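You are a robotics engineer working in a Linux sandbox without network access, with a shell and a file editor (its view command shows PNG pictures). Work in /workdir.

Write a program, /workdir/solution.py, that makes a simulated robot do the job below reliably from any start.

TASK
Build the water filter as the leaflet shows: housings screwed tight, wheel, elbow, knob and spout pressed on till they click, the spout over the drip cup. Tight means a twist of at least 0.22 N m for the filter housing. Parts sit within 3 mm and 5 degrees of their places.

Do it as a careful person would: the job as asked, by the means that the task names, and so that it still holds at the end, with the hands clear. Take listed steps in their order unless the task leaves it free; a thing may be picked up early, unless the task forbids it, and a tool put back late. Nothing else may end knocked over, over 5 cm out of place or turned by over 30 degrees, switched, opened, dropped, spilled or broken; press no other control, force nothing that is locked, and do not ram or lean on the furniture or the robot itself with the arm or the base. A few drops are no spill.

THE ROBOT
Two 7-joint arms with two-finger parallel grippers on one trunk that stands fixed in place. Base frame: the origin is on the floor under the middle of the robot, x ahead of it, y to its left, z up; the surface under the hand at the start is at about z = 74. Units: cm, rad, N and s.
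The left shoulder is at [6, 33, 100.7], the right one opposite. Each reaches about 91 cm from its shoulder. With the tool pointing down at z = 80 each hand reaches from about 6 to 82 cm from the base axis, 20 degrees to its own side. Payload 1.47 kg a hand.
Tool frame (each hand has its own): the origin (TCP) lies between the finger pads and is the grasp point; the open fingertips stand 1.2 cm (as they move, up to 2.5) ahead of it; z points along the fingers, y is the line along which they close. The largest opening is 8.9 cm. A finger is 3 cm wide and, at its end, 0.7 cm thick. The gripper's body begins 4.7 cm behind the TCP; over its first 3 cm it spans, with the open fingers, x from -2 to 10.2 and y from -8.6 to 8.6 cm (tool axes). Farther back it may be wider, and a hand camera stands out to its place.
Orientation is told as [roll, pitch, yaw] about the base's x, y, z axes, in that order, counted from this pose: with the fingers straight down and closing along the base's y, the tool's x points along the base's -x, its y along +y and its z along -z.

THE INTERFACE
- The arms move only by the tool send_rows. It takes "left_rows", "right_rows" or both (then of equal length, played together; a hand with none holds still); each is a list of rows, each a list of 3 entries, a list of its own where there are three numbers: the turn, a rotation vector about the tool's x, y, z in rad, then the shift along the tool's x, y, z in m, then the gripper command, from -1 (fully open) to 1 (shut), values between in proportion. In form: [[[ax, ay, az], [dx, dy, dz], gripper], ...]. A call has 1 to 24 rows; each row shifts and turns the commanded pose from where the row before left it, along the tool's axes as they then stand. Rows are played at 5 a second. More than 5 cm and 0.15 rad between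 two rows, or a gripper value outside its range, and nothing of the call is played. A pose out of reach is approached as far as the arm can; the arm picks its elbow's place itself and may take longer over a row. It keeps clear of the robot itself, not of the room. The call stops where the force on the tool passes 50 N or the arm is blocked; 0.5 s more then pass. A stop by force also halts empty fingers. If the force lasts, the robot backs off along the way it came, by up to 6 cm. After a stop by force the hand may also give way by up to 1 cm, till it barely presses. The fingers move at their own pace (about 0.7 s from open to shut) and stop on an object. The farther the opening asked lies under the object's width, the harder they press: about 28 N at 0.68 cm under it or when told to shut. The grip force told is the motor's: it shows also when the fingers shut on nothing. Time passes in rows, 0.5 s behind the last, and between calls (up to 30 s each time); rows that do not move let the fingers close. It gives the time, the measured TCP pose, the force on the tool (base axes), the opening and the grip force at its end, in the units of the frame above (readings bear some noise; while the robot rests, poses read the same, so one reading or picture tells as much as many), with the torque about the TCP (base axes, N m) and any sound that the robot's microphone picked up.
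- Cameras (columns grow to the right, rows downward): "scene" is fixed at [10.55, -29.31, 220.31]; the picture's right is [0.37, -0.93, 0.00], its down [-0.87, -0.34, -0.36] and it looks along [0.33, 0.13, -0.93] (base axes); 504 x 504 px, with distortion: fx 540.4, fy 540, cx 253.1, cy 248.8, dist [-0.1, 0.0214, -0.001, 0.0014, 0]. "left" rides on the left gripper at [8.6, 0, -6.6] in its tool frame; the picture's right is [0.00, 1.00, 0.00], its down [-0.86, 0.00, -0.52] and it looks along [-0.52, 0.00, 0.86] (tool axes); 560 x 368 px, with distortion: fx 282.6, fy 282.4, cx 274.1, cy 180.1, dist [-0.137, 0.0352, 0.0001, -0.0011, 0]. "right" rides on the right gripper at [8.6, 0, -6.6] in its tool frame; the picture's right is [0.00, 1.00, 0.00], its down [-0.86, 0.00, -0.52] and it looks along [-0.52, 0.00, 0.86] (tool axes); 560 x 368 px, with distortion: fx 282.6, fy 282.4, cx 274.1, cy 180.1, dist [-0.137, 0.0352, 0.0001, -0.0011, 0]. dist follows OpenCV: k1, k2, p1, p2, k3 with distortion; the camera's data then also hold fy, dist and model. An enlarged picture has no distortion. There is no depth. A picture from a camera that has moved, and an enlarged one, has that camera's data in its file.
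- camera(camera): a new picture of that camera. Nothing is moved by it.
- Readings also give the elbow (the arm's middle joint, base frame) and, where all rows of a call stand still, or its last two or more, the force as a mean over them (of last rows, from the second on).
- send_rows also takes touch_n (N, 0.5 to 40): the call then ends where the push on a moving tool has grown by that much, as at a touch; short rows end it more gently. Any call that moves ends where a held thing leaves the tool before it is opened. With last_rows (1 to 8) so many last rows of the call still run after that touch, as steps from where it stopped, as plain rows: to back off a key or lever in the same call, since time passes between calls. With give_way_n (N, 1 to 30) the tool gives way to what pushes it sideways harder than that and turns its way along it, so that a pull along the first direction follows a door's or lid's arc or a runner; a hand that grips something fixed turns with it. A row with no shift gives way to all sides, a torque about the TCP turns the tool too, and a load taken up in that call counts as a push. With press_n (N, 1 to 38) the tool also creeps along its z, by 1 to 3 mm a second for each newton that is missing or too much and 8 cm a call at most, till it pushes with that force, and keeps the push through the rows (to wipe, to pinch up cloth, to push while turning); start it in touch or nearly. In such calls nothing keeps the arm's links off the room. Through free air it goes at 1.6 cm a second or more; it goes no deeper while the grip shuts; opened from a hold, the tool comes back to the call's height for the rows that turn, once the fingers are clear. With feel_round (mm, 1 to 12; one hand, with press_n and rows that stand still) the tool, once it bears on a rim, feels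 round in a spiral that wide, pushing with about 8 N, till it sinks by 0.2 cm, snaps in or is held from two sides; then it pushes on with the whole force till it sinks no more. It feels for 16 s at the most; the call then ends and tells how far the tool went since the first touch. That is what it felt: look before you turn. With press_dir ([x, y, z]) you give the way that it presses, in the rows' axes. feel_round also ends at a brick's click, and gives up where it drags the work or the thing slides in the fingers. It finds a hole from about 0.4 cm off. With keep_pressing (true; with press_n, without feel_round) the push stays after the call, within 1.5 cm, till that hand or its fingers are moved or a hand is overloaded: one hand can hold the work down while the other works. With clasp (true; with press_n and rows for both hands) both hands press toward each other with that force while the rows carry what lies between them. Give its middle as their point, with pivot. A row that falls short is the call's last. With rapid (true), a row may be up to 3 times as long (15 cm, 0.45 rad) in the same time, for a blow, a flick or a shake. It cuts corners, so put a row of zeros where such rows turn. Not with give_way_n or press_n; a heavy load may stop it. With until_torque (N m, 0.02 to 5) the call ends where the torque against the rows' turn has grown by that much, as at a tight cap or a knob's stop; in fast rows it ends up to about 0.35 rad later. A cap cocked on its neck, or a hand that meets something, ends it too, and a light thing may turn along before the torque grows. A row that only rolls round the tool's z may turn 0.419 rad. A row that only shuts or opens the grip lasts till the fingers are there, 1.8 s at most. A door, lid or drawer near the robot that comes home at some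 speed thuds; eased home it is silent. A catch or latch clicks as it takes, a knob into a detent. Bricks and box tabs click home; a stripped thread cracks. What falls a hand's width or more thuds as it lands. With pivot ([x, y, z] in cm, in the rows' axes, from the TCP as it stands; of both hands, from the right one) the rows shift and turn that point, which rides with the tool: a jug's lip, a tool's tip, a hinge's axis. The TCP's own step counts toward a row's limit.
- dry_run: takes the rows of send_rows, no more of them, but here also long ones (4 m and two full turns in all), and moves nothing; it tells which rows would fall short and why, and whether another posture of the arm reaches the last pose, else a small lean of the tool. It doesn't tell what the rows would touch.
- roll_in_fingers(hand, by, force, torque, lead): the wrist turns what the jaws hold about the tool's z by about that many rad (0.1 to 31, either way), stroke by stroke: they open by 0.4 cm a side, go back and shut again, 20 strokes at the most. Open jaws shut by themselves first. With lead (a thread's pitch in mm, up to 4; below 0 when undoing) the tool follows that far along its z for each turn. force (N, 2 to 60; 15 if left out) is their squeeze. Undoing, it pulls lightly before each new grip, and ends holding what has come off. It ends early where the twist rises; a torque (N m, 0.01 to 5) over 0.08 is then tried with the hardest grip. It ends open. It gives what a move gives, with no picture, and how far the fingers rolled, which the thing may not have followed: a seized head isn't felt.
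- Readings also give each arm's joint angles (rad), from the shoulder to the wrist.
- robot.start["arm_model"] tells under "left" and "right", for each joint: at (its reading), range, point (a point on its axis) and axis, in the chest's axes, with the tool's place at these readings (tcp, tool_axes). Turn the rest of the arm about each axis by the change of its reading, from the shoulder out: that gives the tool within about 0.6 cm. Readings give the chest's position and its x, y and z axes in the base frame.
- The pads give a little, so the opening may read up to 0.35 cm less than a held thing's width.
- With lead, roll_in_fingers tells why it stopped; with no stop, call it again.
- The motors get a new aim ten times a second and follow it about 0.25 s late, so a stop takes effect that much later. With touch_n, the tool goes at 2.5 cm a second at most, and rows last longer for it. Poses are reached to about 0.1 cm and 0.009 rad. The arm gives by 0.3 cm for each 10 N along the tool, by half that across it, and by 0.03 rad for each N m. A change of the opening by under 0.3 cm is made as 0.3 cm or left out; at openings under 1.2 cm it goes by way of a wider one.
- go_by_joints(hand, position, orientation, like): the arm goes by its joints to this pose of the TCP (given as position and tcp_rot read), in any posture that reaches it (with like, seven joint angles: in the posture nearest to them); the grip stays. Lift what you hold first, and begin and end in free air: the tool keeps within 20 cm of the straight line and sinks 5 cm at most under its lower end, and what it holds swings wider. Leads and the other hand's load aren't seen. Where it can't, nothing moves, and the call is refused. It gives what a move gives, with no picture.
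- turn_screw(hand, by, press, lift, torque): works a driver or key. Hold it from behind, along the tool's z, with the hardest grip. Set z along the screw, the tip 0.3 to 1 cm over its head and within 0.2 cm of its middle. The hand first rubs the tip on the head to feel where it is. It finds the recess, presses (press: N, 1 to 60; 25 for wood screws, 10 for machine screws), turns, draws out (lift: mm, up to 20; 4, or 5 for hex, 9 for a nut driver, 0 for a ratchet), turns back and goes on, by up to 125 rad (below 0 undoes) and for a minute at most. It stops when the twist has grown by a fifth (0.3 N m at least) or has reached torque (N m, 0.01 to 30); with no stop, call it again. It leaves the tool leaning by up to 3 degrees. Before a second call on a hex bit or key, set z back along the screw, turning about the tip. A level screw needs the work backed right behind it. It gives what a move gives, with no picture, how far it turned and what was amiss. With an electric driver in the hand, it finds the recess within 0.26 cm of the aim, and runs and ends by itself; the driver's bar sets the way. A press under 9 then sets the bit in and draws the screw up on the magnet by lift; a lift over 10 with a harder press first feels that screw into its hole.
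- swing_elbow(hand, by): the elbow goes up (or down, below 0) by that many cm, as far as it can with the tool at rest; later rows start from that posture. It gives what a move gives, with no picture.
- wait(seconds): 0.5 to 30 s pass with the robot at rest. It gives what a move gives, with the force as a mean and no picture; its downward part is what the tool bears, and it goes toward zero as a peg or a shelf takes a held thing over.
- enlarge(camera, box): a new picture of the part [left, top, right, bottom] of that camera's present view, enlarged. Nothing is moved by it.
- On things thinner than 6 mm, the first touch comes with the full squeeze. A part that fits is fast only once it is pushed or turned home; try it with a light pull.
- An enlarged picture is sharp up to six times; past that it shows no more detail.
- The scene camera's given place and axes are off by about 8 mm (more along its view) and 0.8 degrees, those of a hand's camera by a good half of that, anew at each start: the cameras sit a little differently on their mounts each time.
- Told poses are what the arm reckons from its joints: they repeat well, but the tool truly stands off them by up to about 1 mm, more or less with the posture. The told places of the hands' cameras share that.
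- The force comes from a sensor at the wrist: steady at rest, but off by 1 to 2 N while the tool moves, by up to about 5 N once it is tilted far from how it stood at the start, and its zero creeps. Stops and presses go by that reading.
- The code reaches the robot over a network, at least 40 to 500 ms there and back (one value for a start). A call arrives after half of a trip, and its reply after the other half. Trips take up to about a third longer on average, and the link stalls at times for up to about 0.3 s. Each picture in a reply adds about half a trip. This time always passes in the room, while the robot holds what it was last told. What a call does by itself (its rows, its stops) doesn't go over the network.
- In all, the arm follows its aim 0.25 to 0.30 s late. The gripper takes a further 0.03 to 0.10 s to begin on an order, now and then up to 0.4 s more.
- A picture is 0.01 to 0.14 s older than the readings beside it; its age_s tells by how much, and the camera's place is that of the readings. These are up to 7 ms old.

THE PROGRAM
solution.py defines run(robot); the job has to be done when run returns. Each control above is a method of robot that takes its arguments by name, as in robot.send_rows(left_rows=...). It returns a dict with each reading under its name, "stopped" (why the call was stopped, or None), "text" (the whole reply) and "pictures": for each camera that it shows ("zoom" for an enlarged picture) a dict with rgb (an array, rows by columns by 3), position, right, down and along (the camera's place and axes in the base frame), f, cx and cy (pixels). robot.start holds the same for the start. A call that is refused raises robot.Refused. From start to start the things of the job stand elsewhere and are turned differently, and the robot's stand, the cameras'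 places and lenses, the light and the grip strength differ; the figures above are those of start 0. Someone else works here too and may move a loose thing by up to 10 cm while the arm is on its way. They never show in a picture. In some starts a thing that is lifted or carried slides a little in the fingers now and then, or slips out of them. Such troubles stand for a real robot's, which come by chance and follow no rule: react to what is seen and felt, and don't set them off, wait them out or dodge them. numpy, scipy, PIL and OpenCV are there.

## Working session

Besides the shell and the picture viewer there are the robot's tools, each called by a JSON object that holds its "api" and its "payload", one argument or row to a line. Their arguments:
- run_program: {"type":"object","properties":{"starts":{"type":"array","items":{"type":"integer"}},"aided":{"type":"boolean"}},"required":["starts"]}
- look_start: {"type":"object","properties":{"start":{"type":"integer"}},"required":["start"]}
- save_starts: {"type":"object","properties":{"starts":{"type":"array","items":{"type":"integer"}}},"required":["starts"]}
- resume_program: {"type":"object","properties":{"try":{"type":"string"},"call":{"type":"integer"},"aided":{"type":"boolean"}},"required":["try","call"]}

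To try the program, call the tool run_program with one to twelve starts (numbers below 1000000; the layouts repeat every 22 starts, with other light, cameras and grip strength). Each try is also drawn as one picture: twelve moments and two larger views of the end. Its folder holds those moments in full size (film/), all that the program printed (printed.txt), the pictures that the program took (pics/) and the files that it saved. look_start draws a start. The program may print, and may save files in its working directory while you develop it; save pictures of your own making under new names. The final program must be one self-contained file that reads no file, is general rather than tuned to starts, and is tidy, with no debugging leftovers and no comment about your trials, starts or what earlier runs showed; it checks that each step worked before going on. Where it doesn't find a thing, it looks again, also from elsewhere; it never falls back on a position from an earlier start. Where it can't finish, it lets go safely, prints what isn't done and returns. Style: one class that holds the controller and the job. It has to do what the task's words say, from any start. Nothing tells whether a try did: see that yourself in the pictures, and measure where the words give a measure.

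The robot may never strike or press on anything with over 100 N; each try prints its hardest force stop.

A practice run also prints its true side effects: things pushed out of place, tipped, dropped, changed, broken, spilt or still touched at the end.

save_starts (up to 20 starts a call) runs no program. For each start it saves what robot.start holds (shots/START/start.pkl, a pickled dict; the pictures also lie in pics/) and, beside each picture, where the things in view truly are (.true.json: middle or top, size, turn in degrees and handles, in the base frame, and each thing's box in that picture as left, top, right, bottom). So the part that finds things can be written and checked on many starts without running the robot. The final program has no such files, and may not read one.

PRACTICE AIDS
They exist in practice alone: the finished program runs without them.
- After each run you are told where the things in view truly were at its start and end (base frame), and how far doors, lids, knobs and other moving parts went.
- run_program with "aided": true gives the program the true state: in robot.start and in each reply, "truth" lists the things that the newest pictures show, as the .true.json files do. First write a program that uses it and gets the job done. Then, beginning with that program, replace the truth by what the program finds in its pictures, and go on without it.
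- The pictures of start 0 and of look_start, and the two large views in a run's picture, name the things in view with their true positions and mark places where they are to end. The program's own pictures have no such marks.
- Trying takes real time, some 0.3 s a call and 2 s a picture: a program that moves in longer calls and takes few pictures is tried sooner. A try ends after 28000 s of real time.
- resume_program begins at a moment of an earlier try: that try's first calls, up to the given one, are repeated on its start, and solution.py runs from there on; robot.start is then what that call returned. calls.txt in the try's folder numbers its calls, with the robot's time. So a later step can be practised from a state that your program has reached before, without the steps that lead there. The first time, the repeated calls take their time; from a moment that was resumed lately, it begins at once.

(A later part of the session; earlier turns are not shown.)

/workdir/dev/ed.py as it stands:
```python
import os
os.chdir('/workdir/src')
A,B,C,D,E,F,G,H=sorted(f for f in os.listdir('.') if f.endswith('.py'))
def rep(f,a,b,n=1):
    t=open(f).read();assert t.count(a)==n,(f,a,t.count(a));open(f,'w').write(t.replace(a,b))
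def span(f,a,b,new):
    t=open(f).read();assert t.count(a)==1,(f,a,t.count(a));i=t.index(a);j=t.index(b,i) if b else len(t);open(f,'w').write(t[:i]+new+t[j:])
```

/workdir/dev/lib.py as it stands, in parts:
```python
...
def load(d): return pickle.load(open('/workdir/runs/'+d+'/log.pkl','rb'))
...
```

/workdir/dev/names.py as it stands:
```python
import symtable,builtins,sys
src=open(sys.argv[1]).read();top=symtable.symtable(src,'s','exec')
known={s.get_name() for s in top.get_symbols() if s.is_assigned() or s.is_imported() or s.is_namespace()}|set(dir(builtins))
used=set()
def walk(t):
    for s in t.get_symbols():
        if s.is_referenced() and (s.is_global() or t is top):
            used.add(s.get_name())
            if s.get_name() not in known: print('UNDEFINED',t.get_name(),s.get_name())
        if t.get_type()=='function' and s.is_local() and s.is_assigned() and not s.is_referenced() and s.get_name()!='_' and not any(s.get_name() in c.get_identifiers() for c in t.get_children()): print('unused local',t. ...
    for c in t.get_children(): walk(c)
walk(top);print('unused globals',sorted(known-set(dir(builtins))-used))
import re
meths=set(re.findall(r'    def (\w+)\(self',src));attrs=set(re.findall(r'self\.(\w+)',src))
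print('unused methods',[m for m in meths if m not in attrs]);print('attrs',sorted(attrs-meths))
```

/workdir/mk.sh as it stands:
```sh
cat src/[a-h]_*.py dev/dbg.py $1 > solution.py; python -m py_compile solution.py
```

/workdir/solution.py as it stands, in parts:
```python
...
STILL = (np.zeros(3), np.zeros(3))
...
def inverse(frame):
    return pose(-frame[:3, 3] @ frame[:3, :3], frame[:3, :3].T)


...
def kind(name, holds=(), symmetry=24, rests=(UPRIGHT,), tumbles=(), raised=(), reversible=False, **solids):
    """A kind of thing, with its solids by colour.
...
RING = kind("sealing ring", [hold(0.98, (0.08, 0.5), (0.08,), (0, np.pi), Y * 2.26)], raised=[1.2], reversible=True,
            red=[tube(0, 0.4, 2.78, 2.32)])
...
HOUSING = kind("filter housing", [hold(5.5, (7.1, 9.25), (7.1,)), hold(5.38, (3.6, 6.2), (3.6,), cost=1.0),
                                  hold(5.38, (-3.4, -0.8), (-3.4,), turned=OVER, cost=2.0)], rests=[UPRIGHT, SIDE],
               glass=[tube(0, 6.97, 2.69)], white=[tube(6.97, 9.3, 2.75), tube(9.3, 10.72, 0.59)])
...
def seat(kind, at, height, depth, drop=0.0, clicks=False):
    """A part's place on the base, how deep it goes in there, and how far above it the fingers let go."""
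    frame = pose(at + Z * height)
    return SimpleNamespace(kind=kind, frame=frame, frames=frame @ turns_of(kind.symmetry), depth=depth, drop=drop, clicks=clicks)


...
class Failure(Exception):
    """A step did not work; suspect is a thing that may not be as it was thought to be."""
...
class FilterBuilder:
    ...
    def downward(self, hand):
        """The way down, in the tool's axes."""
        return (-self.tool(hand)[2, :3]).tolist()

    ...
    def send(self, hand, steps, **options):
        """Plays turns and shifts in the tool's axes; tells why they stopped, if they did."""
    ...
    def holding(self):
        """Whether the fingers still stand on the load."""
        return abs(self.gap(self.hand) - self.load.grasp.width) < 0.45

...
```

```bash
cd /workdir; cat src/g_handling.py
```

```text
    # ------------------------------------------------------------ handling

    def holding(self):
        """Whether the fingers still stand on the load."""
        return abs(self.gap(self.hand) - self.load.grasp.width) < 0.45

    def load_frame(self):
        return self.tool(self.hand) @ self.load.in_hand

    def refit_load(self, view):
        """Fits the load's pose in the fingers to a new view."""
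        load, (x, y, z) = self.load, view.tool[:3, :3].T
        self.among_others([view], load)

        def fitted(start, play, handicap):
            freedoms = freedoms_of([0.3 * x, 0.03 * y, 0.06 * play * Z], [0.015 * play * y, 0.01 * play * x, 0.01 * play * z])
            frame = fit_edges([view], load.kind.shape, start, freedoms, 0.2 + 0.1 * play, 0.12)[0]
            self.note("load", (frame - load.frame)[:3, 3] @ view.tool[:3, :3], turn_vector(frame[:3, :3] @ load.frame[:3, :3].T) @ view.tool[:3, :3], round(agreement([view], load.kind, frame) - handicap, 2))
            return agreement([view], load.kind, frame) - handicap, frame

        fits = [fitted(load.frame, 1, 0), fitted(load.frame, 6, 0.04), fitted(shifted(load.frame, -0.6 * Z), 4, 0.07)]
        if max(score for score, _ in fits) < FAIR:
            swung = [nudged(load.frame, np.r_[0, 0, 0, angle * y], view.tool[:3, 3]) for angle in (-0.2, -0.1, 0.1, 0.2)]
            slid = [shifted(load.frame, -way * up) for up in (Z, load.frame[:3, :3] @ load.came_from[2, :3]) for way in (1.3, 2.2)]
            fits += [fitted(start, 2, 0.15) for start in swung] + [fitted(start, 4, 0.1) for start in slid]
        frame = max((LIKELY, fits[0][1]), *fits, key=lambda fit: fit[0])[1]
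        if not self.holding():
            raise Failure(f"the {load.kind.name} left the fingers")
        load.frame, load.in_hand = frame, inverse(view.tool) @ frame

    def roomy_opening(self, thing, tool, width, plays):
        """The widest of these openings for which the fingers have room beside a thing."""
        relief, openings = self.relief(thing), np.minimum(width + np.array(plays), WIDEST).round(1)
        costs = [crowding(relief, carry(tool, hand_points(opening)), (BLOCKED, 1, 0, 0)) for opening in openings]
        costs = np.array(costs) - 0.5 * np.array(plays)
        return openings[costs.argmin() if costs.min() < BLOCKED / 2 else -1]

    def take(self, move):
        """Grips a thing where a last look from above it shows it to be."""
        thing, hand, grasp = move.thing, move.hand, move.grasp
        self.note("TAKE", thing.kind.name, hand, "cost", round(move.cost, 1), "lean", round(np.degrees(angle_between(move.frame[:3, :3] @ grasp.tool[:3, 2], -Z))), "w", grasp.width, thing.frame[:3, 3])
        thing.frame, tool = move.frame, move.frame @ grasp.tool
        self.set_opening(hand, self.roomy_opening(thing, tool, grasp.width, (2.4, 2.0, 1.6, 1.3, 1.0)))
        self.travel(hand, move.joints, raised(tool, HOVER))
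        self.expect(thing, self.picture(hand))
        self.glide(hand, raised(thing.frame @ grasp.tool, 3.5), touch_n=12)
        if self.state["stopped"] or self.glide(hand, thing.frame @ grasp.tool, 0.6, touch_n=6):
            shun(thing.kind, grasp)
            raise Failure(f"the fingers met something on their way to the {thing.kind.name}", thing)
        self.set_opening(hand, 0)
        self.load, thing.hand, thing.grasp, thing.came_from = thing, hand, grasp, thing.frame
        thing.in_hand = inverse(self.tool(hand)) @ thing.frame
        thing.in_hand[1, 3] = inverse(grasp.tool)[1, 3]
        if grasp.is_rough and not is_round(thing.kind, thing.frame):
            grasp.width = max(self.gap(hand), 0.9)
        if not self.holding():
            shun(thing.kind, grasp)
            raise Failure(f"the fingers did not close on the {thing.kind.name}")

    def lift(self, rise):
        if self.glide(self.hand, shifted(self.tool(self.hand), Z * rise), 1.5, touch_n=15) or not self.holding():
            raise Failure(f"the {self.load.kind.name} did not come up")

    def bring_over(self, goals, rise):
        """Carries the load to above the handiest of the goals, which it returns."""
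        load = self.load
        held = SimpleNamespace(tool=inverse(load.in_hand), width=load.grasp.width)
        grasps = [held, load.grasp] if np.abs(held.tool - load.grasp.tool).max() < 0.3 else [held]
        for cost, end, joints in zip(*reach_for(self.arms[load.hand], self.relief(), shifted(goals, 0.25 * Z), grasps, (0, 0.7), rise)):
            if cost < BLOCKED:
                self.travel(load.hand, joints)
                return goals[end]
        raise Failure(f"the {load.kind.name} cannot be brought to its place")

    def move_load(self, frame, step=2.5, **options):
        return self.glide(self.hand, frame @ inverse(self.load.in_hand), step, **options)

    def lower(self, goal, beyond, force=5):
        """Lowers the load to the goal and on, till it touches; tells how far above the goal it is then."""
        self.move_load(shifted(goal, -Z * beyond), 0.2, touch_n=force)
        if not self.holding():
            raise Failure(f"the {self.load.kind.name} left the fingers")
        self.note("height", (self.load_frame() - goal)[:3, 3])
        return (self.load_frame() - goal)[2, 3]

    def centre_load(self, goal):
        """Works off what little the arm has left the load beside the goal."""
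        for _ in range(8):
            rest = (goal - self.load_frame())[:3, 3] * (1, 1, 0)
            if np.linalg.norm(rest) > 0.045:
                self.glide(self.hand, shifted(self.tool(self.hand), 0.8 * rest), touch_n=5)

    def let_go(self):
        load, tool = self.load, self.tool(self.hand)
        load.frame, self.load = self.load_frame(), None
        plays = (0.5,) if load.kind is RING else (2.4, 1.6, 1.0, 0.7)
        self.set_opening(self.hand, self.roomy_opening(load, tool, load.grasp.width, plays))
        backed = [] if lifts_off(load, tool, self.openings[self.hand]) else [tool @ pose(-5 * Z)]
        for stop in (*backed, raised([tool, *backed][-1], HOVER)):
            if self.glide(self.hand, stop, 1.5, touch_n=6):
                raise Failure(f"the fingers caught on the {load.kind.name}", load)

    def set_down(self, goals):
        """Puts the load down on the table, at one of the goals."""
        load = self.load
        goal = self.bring_over(goals, 3)
        self.refit_load(self.picture(self.hand))
        if self.move_load(shifted(goal, 0.8 * Z), touch_n=8) or self.lower(goal, 0.8) > 0.6:
            raise Failure(f"something is in the way of the {load.kind.name}")
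        self.let_go()
        load.frame, load.flat, load.score = goal, True, SURE
        self.expect(load, self.picture(self.hand))

    def turn_in_place(self, move, turns):
        """Grips a thing and takes it through these turns about its own axis."""
        self.take(move)
        tools = move.thing.frame @ turns @ inverse(move.thing.in_hand)
        if self.pass_through(self.hand, tools, touch_n=12):
            raise Failure(f"the {move.thing.kind.name} does not turn")
        self.let_go()
        self.expect(move.thing, self.picture(self.hand))

    def insert(self, seat):
        """Lowers the load into its seat, aiming by what the hand's camera shows of both."""
        goal = self.bring_over(goals_at(self.base, seat), seat.depth + 2.5)
        on_base = inverse(self.base.frame) @ goal
        for spiral in (3, 4, 5, 5):
            for _ in range(2):
                view = self.picture(self.hand)
                self.refit_load(view)
                self.expect(self.base, view, reach=0.3)
                goal = self.base.frame @ on_base
                self.note("off", (goal - self.load.frame)[:3, 3])
                self.move_load(shifted(goal, Z * (seat.depth + 0.4)), 1.0, touch_n=8)
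            height = self.lower(goal, 0.0 if seat.kind is RING else 0.6)
            if height > 0.3 + 0.2 * seat.clicks and seat.kind is not RING:
                self.send(self.hand, [STILL] * 3, press_n=8, feel_round=spiral, press_dir=self.downward(self.hand))
                if seat.kind is SPOUT and not self.has_clicked(seat):
                    self.refit_load(self.picture(self.hand))
                height = (self.load_frame() - goal)[2, 3]
                self.note("height", height)
            is_astray = seat.kind is SPOUT and np.linalg.norm((self.load_frame() - goal)[:2, 3]) > 0.7
            if self.has_clicked(seat) or height < 0.5 + 0.2 * seat.clicks + 0.6 * (seat.kind is RING) and not is_astray:
                return goal
            self.lift(seat.depth + 1.5 - height)
        raise Failure(f"the {seat.kind.name} does not go into its place")

    def press_ring_down(self, ring, seat):
        """Nudges the low side of a ring to the collar that it hangs on, and wipes the high side off it. Tells if it could."""
        out, middle = unit(-ring.frame[:3, 2] * ring.frame[2, 2] * (1, 1, 0)), carry(self.base.frame, seat.frame[:3, 3])
        astray = max((middle - middle_of(ring)) @ out, 0)
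        wide, move = round(min(6.2 + 2 * astray, WIDEST), 1), None
        for height in (0.3, 2.2):
            spot = thing_at(astride(wide), pose(middle + height * Z, axes_along(Z, out)))
            move = move or best_move(self.arms, spot, self.relief(ring))
        if move is None:
            return False
        hand, on_base = move.hand, inverse(self.base.frame) @ move.frame @ move.grasp.tool
        self.set_opening(hand, wide)
        self.travel(hand, move.joints)
        self.expect(self.base, self.picture(hand), reach=0.2)
        low, height = self.base.frame @ on_base, move.frame[2, 3] - middle[2]
        high = shifted(low, (3 - height) * Z)
        self.glide(hand, high, touch_n=8)
        if height < 1 and not self.glide(hand, low, 0.4, touch_n=4):
            self.set_opening(hand, 5.5)
            self.set_opening(hand, wide)
            astray = 0
        high = shifted(high, -(0.25 + astray) * out) @ pose(Z * (fingertip(wide) - fingertip(4.8)))
        self.glide(hand, high, 1.0, touch_n=8)
        self.set_opening(hand, 4.8)
        self.glide(hand, shifted(high, -1.4 * Z), 0.1, touch_n=2)
        self.glide(hand, shifted(self.tool(hand), (0.55 + astray) * out), 0.03, press_n=4, press_dir=self.downward(hand))
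        self.note("height of ring", '%.1f/%.1f/%.2f/%.2f' % (wide, height, astray, (self.tool(hand) - high)[2, 3] + 3))
        self.glide(hand, shifted(self.tool(hand), HOVER * Z), touch_n=20)
        self.check_placed(ring, self.base.frame @ seat.frame)
        return True

    def press_home(self, seat):
        """Pushes the load on, harder and harder, till it clicks."""
        for force in (16, 22, 28, 36):
            if not self.has_clicked(seat):
                self.send(self.hand, [STILL] * 5, press_n=force, press_dir=self.downward(self.hand))
        if not self.has_clicked(seat):
            raise Failure(f"the {seat.kind.name} did not click")

    def screw_tight(self, housing, seat):
        move = best_move(self.arms, housing, self.relief(housing), choice=straight_grasps(HOUSING))
        if move is None:
            raise Failure("the housing cannot be gripped from above")
        self.take(move)
        for _ in range(3):
            if self.call("roll_in_fingers", hand=self.hand, by=31, torque=TIGHT, lead=1.8):
                break
        if "torque asked" in (self.state["stopped"] or ""):
            self.fast.append(seat)
        self.let_go()
        self.check_placed(housing, self.base.frame @ seat.frame)
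```

```bash
cd /workdir; cat src/e_robot.py
```

```text
# ---------------------------------------------------------------- the robot and its job

class Failure(Exception):
    """A step did not work; suspect is a thing that may not be as it was thought to be."""

    def __init__(self, text, suspect=None):
        super().__init__(text)
        self.suspect = suspect


class Refusal(Failure):
    """The robot would not do a call."""


class FilterBuilder:
    def __init__(self, robot):
        self.robot, self.state = robot, robot.start
        self.arms = {hand: arm_of(robot.start, hand) for hand in HANDS}
        self.openings = dict.fromkeys(HANDS, WIDEST)
        self.lenses = {hand: lens_of(robot.start["pictures"][hand], self.tool(hand)) for hand in HANDS}
        self.things, self.filled, self.fast, self.perches = [], [], [], []
        self.base = self.room = self.load = None
        self.hand = HANDS[0]
        self.ground = np.full(FLOOR_SIZE, 200, np.float32)
        (x0, x1), (y0, y1) = cells_of(np.array([[-30, -48], [78, 50]]))
        self.ground[x0:x1, y0:y1] = TABLE + 16

    # ------------------------------------------------------------ moving

    def call(self, control, **arguments):
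        """Uses a control; tells why it stopped, if it did."""
        try:
            self.state = {**self.state, **getattr(self.robot, control)(**arguments)}
        except self.robot.Refused as refusal:
            raise Refusal(f"{control} was refused ({refusal})") from refusal
        if self.heard("pop") and self.load is None and self.fast and self.fast[-1].clicks:
            loosened = self.fast.pop()
            self.set_filled([seat for seat in self.filled if seat is not loosened])
        if self.heard("snap|click") and self.load is not None and self.open_seats()[0].clicks:
            self.fast.append(self.open_seats()[0])
        return self.state["stopped"]

    def heard(self, sound):
        return re.search(rf"heard:.*\b({sound})", self.state["text"]) is not None

    def tool(self, hand):
        axes = Rotation.from_euler("xyz", self.state[f"{hand}_tcp_rot"]).as_matrix() @ FINGERS_DOWN
        return pose(self.state[f"{hand}_position"], axes)

    def joints(self, hand):
        return np.array(self.state[f"{hand}_joint angles"])

    def gap(self, hand):
        return self.state[f"{hand}_finger_gap"]

    def downward(self, hand):
        """The way down, in the tool's axes."""
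        return (-self.tool(hand)[2, :3]).tolist()

    def others(self, *left_out):
        return [thing for thing in self.things if not among(thing, left_out)]

    def relief(self, *left_out):
        return relief_of(self.ground, self.others(self.load, *left_out))

    def send(self, hand, steps, **options):
        """Plays turns and shifts in the tool's axes; tells why they stopped, if they did."""
        grip = float(np.clip(1 - 2 * self.openings[hand] / WIDEST, -1, 1))
        rows = [[[float(a) for a in twist], [float(d) / 100 for d in shift], grip] for twist, shift in steps]
        for first in range(0, len(rows), 24):
            if self.call("send_rows", **{f"{hand}_rows": rows[first:first + 24]}, **options):
                break
        return self.state["stopped"]

    def pass_through(self, hand, tools, **options):
        """Moves the tool through a close row of poses, the first of which it has."""
        steps = [inverse(first) @ second for first, second in zip(tools, tools[1:])]
        return self.send(hand, [(turn_vector(step[:3, :3]), step[:3, 3]) for step in steps], **options)

    def glide(self, hand, goal, step=2.5, **options):
        """Moves the tool on a straight line."""
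        tool = self.tool(hand)
        twist, shift = turn_vector(goal[:3, :3] @ tool[:3, :3].T), (goal - tool)[:3, 3]
        shares = np.linspace(0, 1, int(max(np.linalg.norm(shift) / step, np.linalg.norm(twist) / 0.12)) + 2)
        return self.pass_through(hand, [nudged(tool, share * np.r_[shift, twist], tool[:3, 3]) for share in shares], **options)

    def set_opening(self, hand, opening):
        self.openings[hand] = np.clip(opening, 0, WIDEST)
        self.send(hand, [STILL])

    def travel(self, hand, joints, tool=None):
        """Takes the arm to a posture, clear of all that is known to be in the way."""
        for other in HANDS:
            if other != hand and np.abs(parked(self.joints(other)) - self.joints(other))[:6].max() > 0.1:
                self.follow(other, parked(self.joints(other)), None)
        self.follow(hand, joints, tool)

    def follow(self, hand, goal, tool):
        arm, carried = self.arms[hand], hand_points(self.gap(hand))[::2]
        self.hand = hand
        if self.load is not None and self.load.hand == hand:
            carried = np.vstack([carried, carry(self.load.in_hand, self.load.kind.shape.skin[:300])])
        cost, route = best_route(arm, self.relief(), self.joints(hand), goal, carried)
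        self.note("route" if cost < 400 else "ROUTE", hand, round(cost))
        stops = [stop for a, b in zip(route, route[1:]) if effort(a, b) > 0
                 for stop in np.linspace(a, b, int(np.abs(b - a)[:6].max() / 1.3) + 2)[1:]]
        for stop in stops:
            self.go_to(hand, stop, tool if tool is not None and stop is stops[-1] else tools_at(arm, stop)[0])

    def go_to(self, hand, joints, tool, splits=2):
        """Takes the arm straight to a posture by its joints; where that is refused, in halves, and at last by rows."""
        arm, start = self.arms[hand], self.joints(hand)
        angles = Rotation.from_matrix(tool[:3, :3] @ FINGERS_DOWN).as_euler("xyz")
        try:
            self.call("go_by_joints", hand=hand, position=tool[:3, 3].tolist(), orientation=angles.tolist(), like=joints.tolist())
        except Refusal:
            self.note("by rows", splits, start, joints, tool[:3, 3], angles)
            if splits:
                self.go_to(hand, (start + joints) / 2, tools_at(arm, (start + joints) / 2)[0], splits - 1)
                self.go_to(hand, joints, tool, splits - 1)
            else:
                postures = np.linspace(start, joints, int(max(np.abs(joints - start).sum() / 0.12, effort(start, joints) / 1.5)) + 2)
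                self.pass_through(hand, [self.tool(hand), *tools_at(arm, postures[1:])])
        if self.state["stopped"] or np.linalg.norm((self.tool(hand) - tool)[:3, 3]) > 2:
            raise Failure(f"the {hand} arm was stopped on its way")

    # ------------------------------------------------------------ looking

    def picture(self, hand):
        """A new view from a hand's camera."""
        self.call("camera", camera=hand)
        if self.load is not None:
            self.load.frame = self.tool(self.load.hand) @ self.load.in_hand
        return view_of(self.state["pictures"][hand], self.lenses[hand], self.tool(hand), self.gap(hand))

    def look_at(self, point, distance, hands=HANDS, earlier=()):
        """A view of the point: from overhead where that can be, and unlike the earlier ones."""
        ways = [Z] + [turn(Z * around) @ turn(Y * lean) @ Z for lean in (0.35, 0.7) for around in EIGHTHS]
        cameras = np.array([pose(point + distance * way, axes_along(-way, turn(Z * roll) @ Y) @ turn(-0.1 * X))
                            for way in ways for roll in EIGHTHS])
        relief, options = self.relief(), []
        sight = point + (cameras[:, None, :3, 3] - point) * np.linspace(0.2, 1, 25)[:, None]
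        costs = 4 * (1 + cameras[:, 2, 2]) + crowding(self.relief()[..., :1] * (len(self.things) > 0), sight, [6.0])
        for view in earlier:
            costs += 4 * (1 - np.linalg.norm(cameras[:, :3, 3] - view.told[:3, 3], axis=1) / (0.6 * distance)).clip(0)
            costs += 1.5 * (cameras[:, :3, 0] @ view.told[:3, 0]).clip(0)
        for hand in hands:
            arm, tools = self.arms[hand], cameras @ inverse(self.lenses[hand].told)
            total = costs + 2 * (1 + tools[:, 2, 2]) + BLOCKED * ((arm.side * tools[:, 1, 3] < -CROSSING) | (tools[:, 0, 3] < 25))
            total += crowding(relief, spread(tools, hand_points(self.gap(hand))[::3]), (0, 0, BLOCKED, 5), 3.0)
            live = np.flatnonzero(total < BLOCKED)
            if len(live):
                joints, strain = postures_for(arm, relief, tools[live])
                total = total[live] + strain + effort(self.joints(hand), joints) / 80
                options.append((total.min(), hand, joints[total.argmin()], tools[live[total.argmin()]]))
        cost, hand, joints, tool = min(options, key=lambda option: option[0], default=(BLOCKED,) * 4)
        if cost >= BLOCKED and distance < 50:
            return self.look_at(point, distance + 6, hands, earlier)
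        if cost >= BLOCKED:
            raise Failure(f"no view of {np.round(point[:2])}")
        self.travel(hand, joints, tool)
        return self.picture(hand)
```

```bash
cd /workdir; cat src/f_finding.py
```

```text
    def among_others(self, views, thing=None):
        """The views, told what may hide this thing in them."""
        for view in views:
            view.blockers = [(other.kind.shape, other.frame) for other in self.others(thing)]
        return views

    def views_of(self, point, distance, count=2, hands=HANDS):
        views = []
        for _ in range(count):
            views.append(self.look_at(point, distance, hands, views))
        return views

    def close_views(self, thing):
        return self.views_of(middle_of(thing), 19 + np.ptp(thing.kind.shape.skin, axis=0).max() / 2)

    def look_round(self, earlier=()):
        """Views that cover the table, unlike the earlier ones."""
        views = []
        for hand, spots in (("right", ((46, -30), (82, -32), (80, -30), (56, -4))),
                            ("left", ((56, 4), (80, 30), (82, 32), (46, 28)))):
            for spot in spots:
                near = [view for view in views[-1:] if spot[0] > 70] + list(earlier[len(views):len(views) + 1])
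                views.append(self.look_at(np.array([*spot, TABLE]), 42, [hand], near))
        for _ in range(3):
            unseen = (np.abs(MAP - [64, -6]) < [34, 52]).all(-1)
            for view in views:
                pixels, steepness = from_above(view, 0)
                unseen &= (sample(view.clear, pixels) == 0) | (steepness < 0.55)
            unseen = cv2.GaussianBlur(np.float32(unseen), (0, 0), 4 / MAP_CELL)
            if unseen.max() > 0.2:
                spot = MAP[np.unravel_index(unseen.argmax(), MAP_SIZE)].clip((40, -44), (88, 40))
                views.append(self.look_at(np.array([*spot, TABLE]), 40, earlier=views))
        return views

    def loose(self, kind=None):
        """The known parts that are not built in; all, or those of a kind."""
        return [thing for thing in self.things if thing.kind is (kind or thing.kind) and thing.kind.grasps]

    def open_seats(self):
        return [seat for seat in SEATS if not among(seat, self.filled)]

    def has_clicked(self, seat):
        return seat.clicks and among(seat, self.fast)

    def set_filled(self, seats):
        self.filled, self.base.kind = seats, built(seats)

    def lacking(self, kind):
        return sum(seat.kind is kind for seat in self.open_seats()) - len(self.loose(kind))

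    def in_doubt(self):
        return any(self.lacking(seat.kind) for seat in SEATS) or any(thing.score < SURE for thing in self.loose())

    def accept(self, found):
        """Adds the best of these finds, as far as parts are lacking."""
        for thing in sorted(found, key=lambda thing: -thing.score):
            if self.lacking(thing.kind) and not overlaps(thing, self.loose()):
                self.things.append(thing)

    def search(self, views, within=True, tumbled=False):
        """Adds those of the lacking parts that the views show for sure, and returns the likely finds."""
        likely = []
        for group in SEARCH_ORDER:
            wanted = [kind for kind in group if self.lacking(kind)]
            maps_at = colour_maps(views, self.things, self.room) if wanted else None
            for kind in wanted:
                taken = footprints([thing for thing in self.things if thing.kind is not STAND], 0.4)
                allowed = (self.room == 0) & (tumbled | (MAP[..., 0] > 28)) & within & (~taken | (kind is SPOUT))
                found = find(self.among_others(views), maps_at, kind, self.lacking(kind), allowed, tumbled)
                self.note("found", kind.name, *['(%.1f %.1f %.1f) up %.1f s %.2f' % (*t.frame[:3, 3], t.frame[2, 2], t.score) for t in found[:4]])
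                likely += found[:self.lacking(kind) + 2]
                self.accept(thing for thing in found if thing.score > SURE)
        return likely

    def confirm(self):
        """Has a closer look at the parts that were not seen for sure, and at those that may stand higher than they seem to."""
        doubtful = [thing for thing in self.loose() if thing.score < SURE
                    or thing.kind.raised and thing.frame[2, 2] > 0.9 and thing.frame[2, 3] < TABLE + 0.3]
        looks = [(self.views_of(middle_of(thing), 26), footprints([thing], 4)) for thing in doubtful]
        self.things = self.others(*doubtful)
        self.accept([thing for views, within in looks for thing in self.search(views, within)])

    def find_base(self, views):
        """Finds the base in the views; where they do not show it, more are added from elsewhere."""
        kind = built(self.filled)
        self.things = self.others(self.base)
        for _ in range(3):
            found = find(self.among_others(views), colour_maps(views, [], self.room), kind, 1, self.room == 0)
            if found:
                self.base = found[0]
                self.things.append(self.base)
                return
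            views += self.look_round(views)
        raise Failure("the base is not to be seen")

    def calibrate(self, views, distance):
        """Adds two views of the base for each hand, and fits the base and the cameras' places on the hands to all."""
        middle = carry(self.base.frame, STAGES[1] + 4 * Z)
        for hand in sorted(HANDS, key=lambda hand: hand != self.hand):
            views += self.views_of(middle, distance, 2, [hand])
        for reach in (0.8, 0.3, 0.15):
            self.base.frame = fit_edges(self.among_others(views, self.base), BASE.shape, self.base.frame,
                                        freedoms_of([X, Y], [Z * 0.03]), reach, 0.4, list(self.lenses.values()))[0]
        self.note("lenses", *[lens.error * [1, 1, 1, 20, 20, 20] for lens in self.lenses.values()])

    def survey(self):
        """Finds the room, the kit and the true places of the cameras on the hands."""
        views = self.look_round()
        self.room = room_of(bare_table(views)[0])
        self.find_base(views)
        self.ground = TABLE + on_floor(np.maximum(self.room, 14))
        self.calibrate(views, 27)
        kits = next_kit(self.among_others(views), self.room)
        self.things, self.room = self.things + kits, np.maximum(self.room, far_corner(kits))
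        self.accept(self.search(views))
        self.ground = ground_of(views, self.things, self.room)
        self.calibrate(views, 17)
        self.confirm()
        if self.in_doubt():
            views += self.look_round(views)
            self.review(views)
        for spout in self.loose(SPOUT):
            guess = shifted(spout.frame, Z * (TABLE - spout.frame[2, 3]))
            self.things.append(thing_at(STAND, settled(self.among_others(views), STAND, [guess], 0.5)[0]))
        self.ground = ground_of(views, self.things, self.room)

    def refit(self, thing, views, reach=0.4, loosely=False):
        """Fits a thing's place to new views, loosely its height and tilt too; tells if they allow that it is there."""
        shape, size = thing.kind.shape, thing.kind.shape.half.max()
        views = [view for view in self.among_others(views, thing) if len(faces_shown(view, thing.kind, thing.frame)) > 8 + size
                 and len(visible_edges(view, shape, thing.frame, 0.3)[0]) > 8 + 2 * size]
        if not views:
            return True
        turns = [] if is_round(thing.kind, thing.frame) else [Z * reach / size / 3]
        freedoms = freedoms_of([reach * X, reach * Y], turns)
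        if loosely:
            freedoms = freedoms_of([0.1 * X, 0.1 * Y, reach * Z], [0.03 * X, 0.03 * Y, *turns])
        swings = (0, -0.13, 0.13, -0.3, 0.3) if among(thing.kind, (ELBOW, SPOUT)) and thing.frame[2, 2] > 0.9 else (0,)
        frames = [fit_edges(views, shape, thing.frame @ yawed((0, 0, 0), swing), freedoms, reach, min(size ** 0.5 / 10, 0.25))[0]
                  for swing in swings]
        scores = [agreement(views, thing.kind, frame) - 0.05 * (swing != 0) for frame, swing in zip(frames, swings)]
        frame, score = frames[np.argmax(scores)], max(scores)
        if len(swings) > 1: self.note("swings", np.array(scores), np.degrees([heading((inverse(thing.frame) @ f)[:, 0]) for f in frames]))
        self.note("refit", thing.kind.name, (frame - thing.frame)[:3, 3], round(score, 2))
        is_there = score > max(LIKELY, thing.score * (0.4 if thing is self.base else 0.5))
        thing.frame, thing.score = (frame, max(score, thing.score)) if is_there else (thing.frame, 0.0)
        return is_there

    def expect(self, thing, view, **options):
        if not self.refit(thing, [view], **options):
            raise Failure(f"the {thing.kind.name} is not where it should be", thing)

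    def check_placed(self, thing, frame):
        """Looks how a part sits that the hand has just left at this pose on the base."""
        view, on_base = self.picture(self.hand), inverse(self.base.frame) @ frame
        thing.frame, thing.flat, thing.score = frame, False, SURE
        self.expect(self.base, view, reach=0.2)
        thing.frame = self.base.frame @ on_base
        if thing.kind is RING:
            views = self.among_others([view, self.look_at(frame[:3, 3], 22, [self.hand], [view])], thing)
            hanging = np.vstack([thing.frame @ turns_of(6) @ pose(at, turn(tilt * X))
                                 for at, tilt in ((0.6 * Z, 0.25), (Z - 0.45 * Y, 0.4))])
            thing.frame, thing.score = best_fit(views, RING, [thing.frame, *hanging])
            if thing.score < FAIR:
                raise Failure("the sealing ring is not where it should be", thing)
        else:
            self.expect(thing, view, loosely=True)
        self.note("PLACED", thing.kind.name, (inverse(self.base.frame) @ thing.frame)[:3, 3], "tilt", np.degrees(angle_between(thing.frame[:3, 2], Z)).round(1),
                  "yaw", np.degrees(heading((inverse(self.base.frame) @ thing.frame)[:, 0])).round(1), round(thing.score, 2))

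    def shows_in_seat(self, seat, views, default):
        """How well the views bear out a part in this seat; the default where they cannot tell."""
        frame = self.base.frame @ seat.frame
        for view in views:
            view.blockers = [(BASE.shape, self.base.frame), *((thing.kind.shape, thing.frame) for thing in self.loose()),
                             *((other.kind.shape, self.base.frame @ other.frame) for other in self.filled if other is not seat)]
        showing = [view for view in views if unblocked(view, carry(frame, seat.kind.shape.skin[:60])).mean() > 0.4]
        if not showing:
            return default
        return agreement(showing, seat.kind, fit_edges(showing, seat.kind.shape, frame, freedoms_of(0.1 * np.eye(3)), 0.2)[0])

    def is_still_in(self, seat, views):
        """Tells if a seat's part is there; where the views do not bear that out, close ones decide."""
        self.note("SEATS", seat.kind.name, self.shows_in_seat(seat, views, None))
        if self.shows_in_seat(seat, views, 1) > LIKELY:
            return True
        close = self.close_views(thing_at(seat.kind, self.base.frame @ seat.frame))
        self.refit(self.base, close, 0.6)
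        self.note("SEATS", seat.kind.name + " close", self.shows_in_seat(seat, close, None))
        return self.shows_in_seat(seat, close, 1) > 0.22

    def check_seats(self, views):
        """Counts a seat as open again where its part has gone."""
        kept = []
        for seat in self.filled[::-1]:
            is_covered = any(np.linalg.norm((other.frame - seat.frame)[:2, 3]) < 1 for other in kept)
            if is_covered or self.is_still_in(seat, views):
                kept.insert(0, seat)
        self.set_filled(kept)

    def fallen(self, views, kind, point, reach, hints=()):
        """The likeliest pose near the point of a lacking part, in whatever way it lies."""
        heights = relief_of(TABLE + on_floor(200 * np.sign(self.room)), self.things)[..., 0]
        thing = find_fallen(self.among_others(views), kind, heights, point, reach, hints)
        self.note("FALLEN", kind.name, middle_of(thing), "tilt", np.degrees(angle_between(thing.frame[:3, 2], Z)).round(), round(thing.score, 2), "flat", thing.flat, "reach", reach)
        return thing

    def examine(self, finds):
        """Has a close look at finds, the likeliest first, and adds those that it bears out, as they prove to lie."""
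        examined = []
        for thing in sorted(finds, key=lambda thing: -thing.score):
            same_kind = [other for other in examined if other.kind is thing.kind]
            if thing.score > LIKELY and self.lacking(thing.kind) and not overlaps(thing, self.loose() + same_kind):
                self.things.append(thing)
                views = self.close_views(thing)
                self.things = self.others(thing)
                examined.append(self.fallen(views, thing.kind, middle_of(thing), 3, [thing.frame]))
                examined[-1].is_examined = True
                self.accept(other for other in examined[-1:] if other.score > SURE + 0.05)
        self.accept(thing for thing in examined if thing.score > FAIR)

    def examine_anew(self, thing):
        self.things, thing.score = self.others(thing), SURE
        self.examine([thing])

    def verify(self, thing, views):
        """Tells if a thing lies as it was known to; where the views do not bear that out, close ones are added."""
        points = carry(thing.frame, thing.kind.shape.skin[:30])
        showing = [view for view in self.among_others(views, thing) if unblocked(view, points).mean() > 0.6]
        if thing.score and self.refit(thing, showing and best_views(showing, thing.frame, thing.kind), loosely=not thing.flat):
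            return True
        views += self.close_views(thing)
        return self.refit(thing, views[-2:], loosely=not thing.flat)

    def review(self, views, point=None):
        """Checks what is known against the views, and searches anew for all parts in doubt, also round the point."""
        stood = self.base.frame
        if not self.verify(self.base, views):
            self.find_base(views + self.look_round(views))
        if np.abs(self.base.frame - stood).max() > 0.2:
            self.refit(self.base, self.views_of(middle_of(self.base), 28), 0.8)
        for thing in self.loose():
            self.verify(thing, views)
        self.check_seats(views)
        finds = [thing for thing in self.loose() if thing.score < SURE]
        self.things = self.others(*finds)
        for seat in filter(lambda seat: self.lacking(seat.kind), self.open_seats()):
            finds.append(thing_at(seat.kind, self.base.frame @ seat.frame, self.shows_in_seat(seat, views, 0), flat=False))
            if point is not None and seat is last_seat(seat.kind):
                finds.append(self.fallen(views, seat.kind, point, 14))
        known = self.others()
        finds += self.search(views, tumbled=True)
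        self.things = known
        self.examine(finds)

    def look_again(self, point, suspect):
        """Brings what is known up to date: round the point, then on the whole table and along the base."""
        if among(suspect, self.loose()):
            self.examine_anew(suspect)
        views = self.views_of(point * (1, 1, 0) + Z * (TABLE + 3), 31, 3)
        self.review(views, point)
        if self.in_doubt():
            self.review(self.look_round(views))
        for along in (-10, 10):
            if self.in_doubt():
                point = carry(self.base.frame, (along, 0, 3))
                self.review(self.views_of(point, 31, 4), point)

    def note(self, *words):
        pass
```

```bash
cd /workdir/dev; cat > e74.py <<'EOF'
from ed import *
rep(G, '''        on_base = inverse(self.base.frame) @ goal
        for spiral in (3, 4, 5, 5):''', '''        on_base, leeway = inverse(self.base.frame) @ goal, 0.3 if seat.kind is HOUSING else 0.9 if seat.kind is RING else 0.5
        for spiral in (3, 4, 5, 5):''')
rep(G, '''            if height > 0.3 + 0.2 * seat.clicks and seat.kind is not RING:
                self.send(self.hand, [STILL] * 3, press_n=8, feel_round=spiral, press_dir=self.downward(self.hand))
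''', '''            if height > leeway and seat.kind is not RING:
                self.send(self.hand, [STILL] * 3, press_n=8, feel_round=spiral, press_dir=self.downward(self.hand))
                self.check_hold()
''')
rep(G, '''height < 0.5 + 0.2 * seat.clicks + 0.6 * (seat.kind is RING) and not is_astray''', '''height < leeway + 0.2 and not is_astray''')
rep(G, '''    def load_frame(self):''', '''    def check_hold(self):
        if not self.holding():
            raise Failure(f"the {self.load.kind.name} left the fingers")

    def load_frame(self):''')
rep(G, '''        if not self.holding():
            raise Failure(f"the {load.kind.name} left the fingers")
        load.frame, load.in_hand''', '''        self.check_hold()
        load.frame, load.in_hand''')
rep(G, '''touch_n=force)
        if not self.holding():
            raise Failure(f"the {self.load.kind.name} left the fingers")
''', '''touch_n=force)
        self.check_hold()
''')
EOF
python e74.py; cd ..; rm -f ck/*; sh mk.sh dev/x0.py; python dev/names.py solution.py | grep UNDEF; rm -rf /tmp/src_046; cp -r src /tmp/src_046; cat dev/sum.sh
```

```text
for d in /workdir/runs/$1*; do echo "== ${d##*/} $(grep -c SEATED $d/out.txt) seated; $(tail -1 $d/printed.txt | cut -c1-100) $(grep real $d/out.txt)"; grep -n -e FAILURE -e ENOUGH -e Error -e PLUCK -e PARK -e STAGE -e leant -e REFUSED -e "height of" $d/out.txt | cut -c1-140; done
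```

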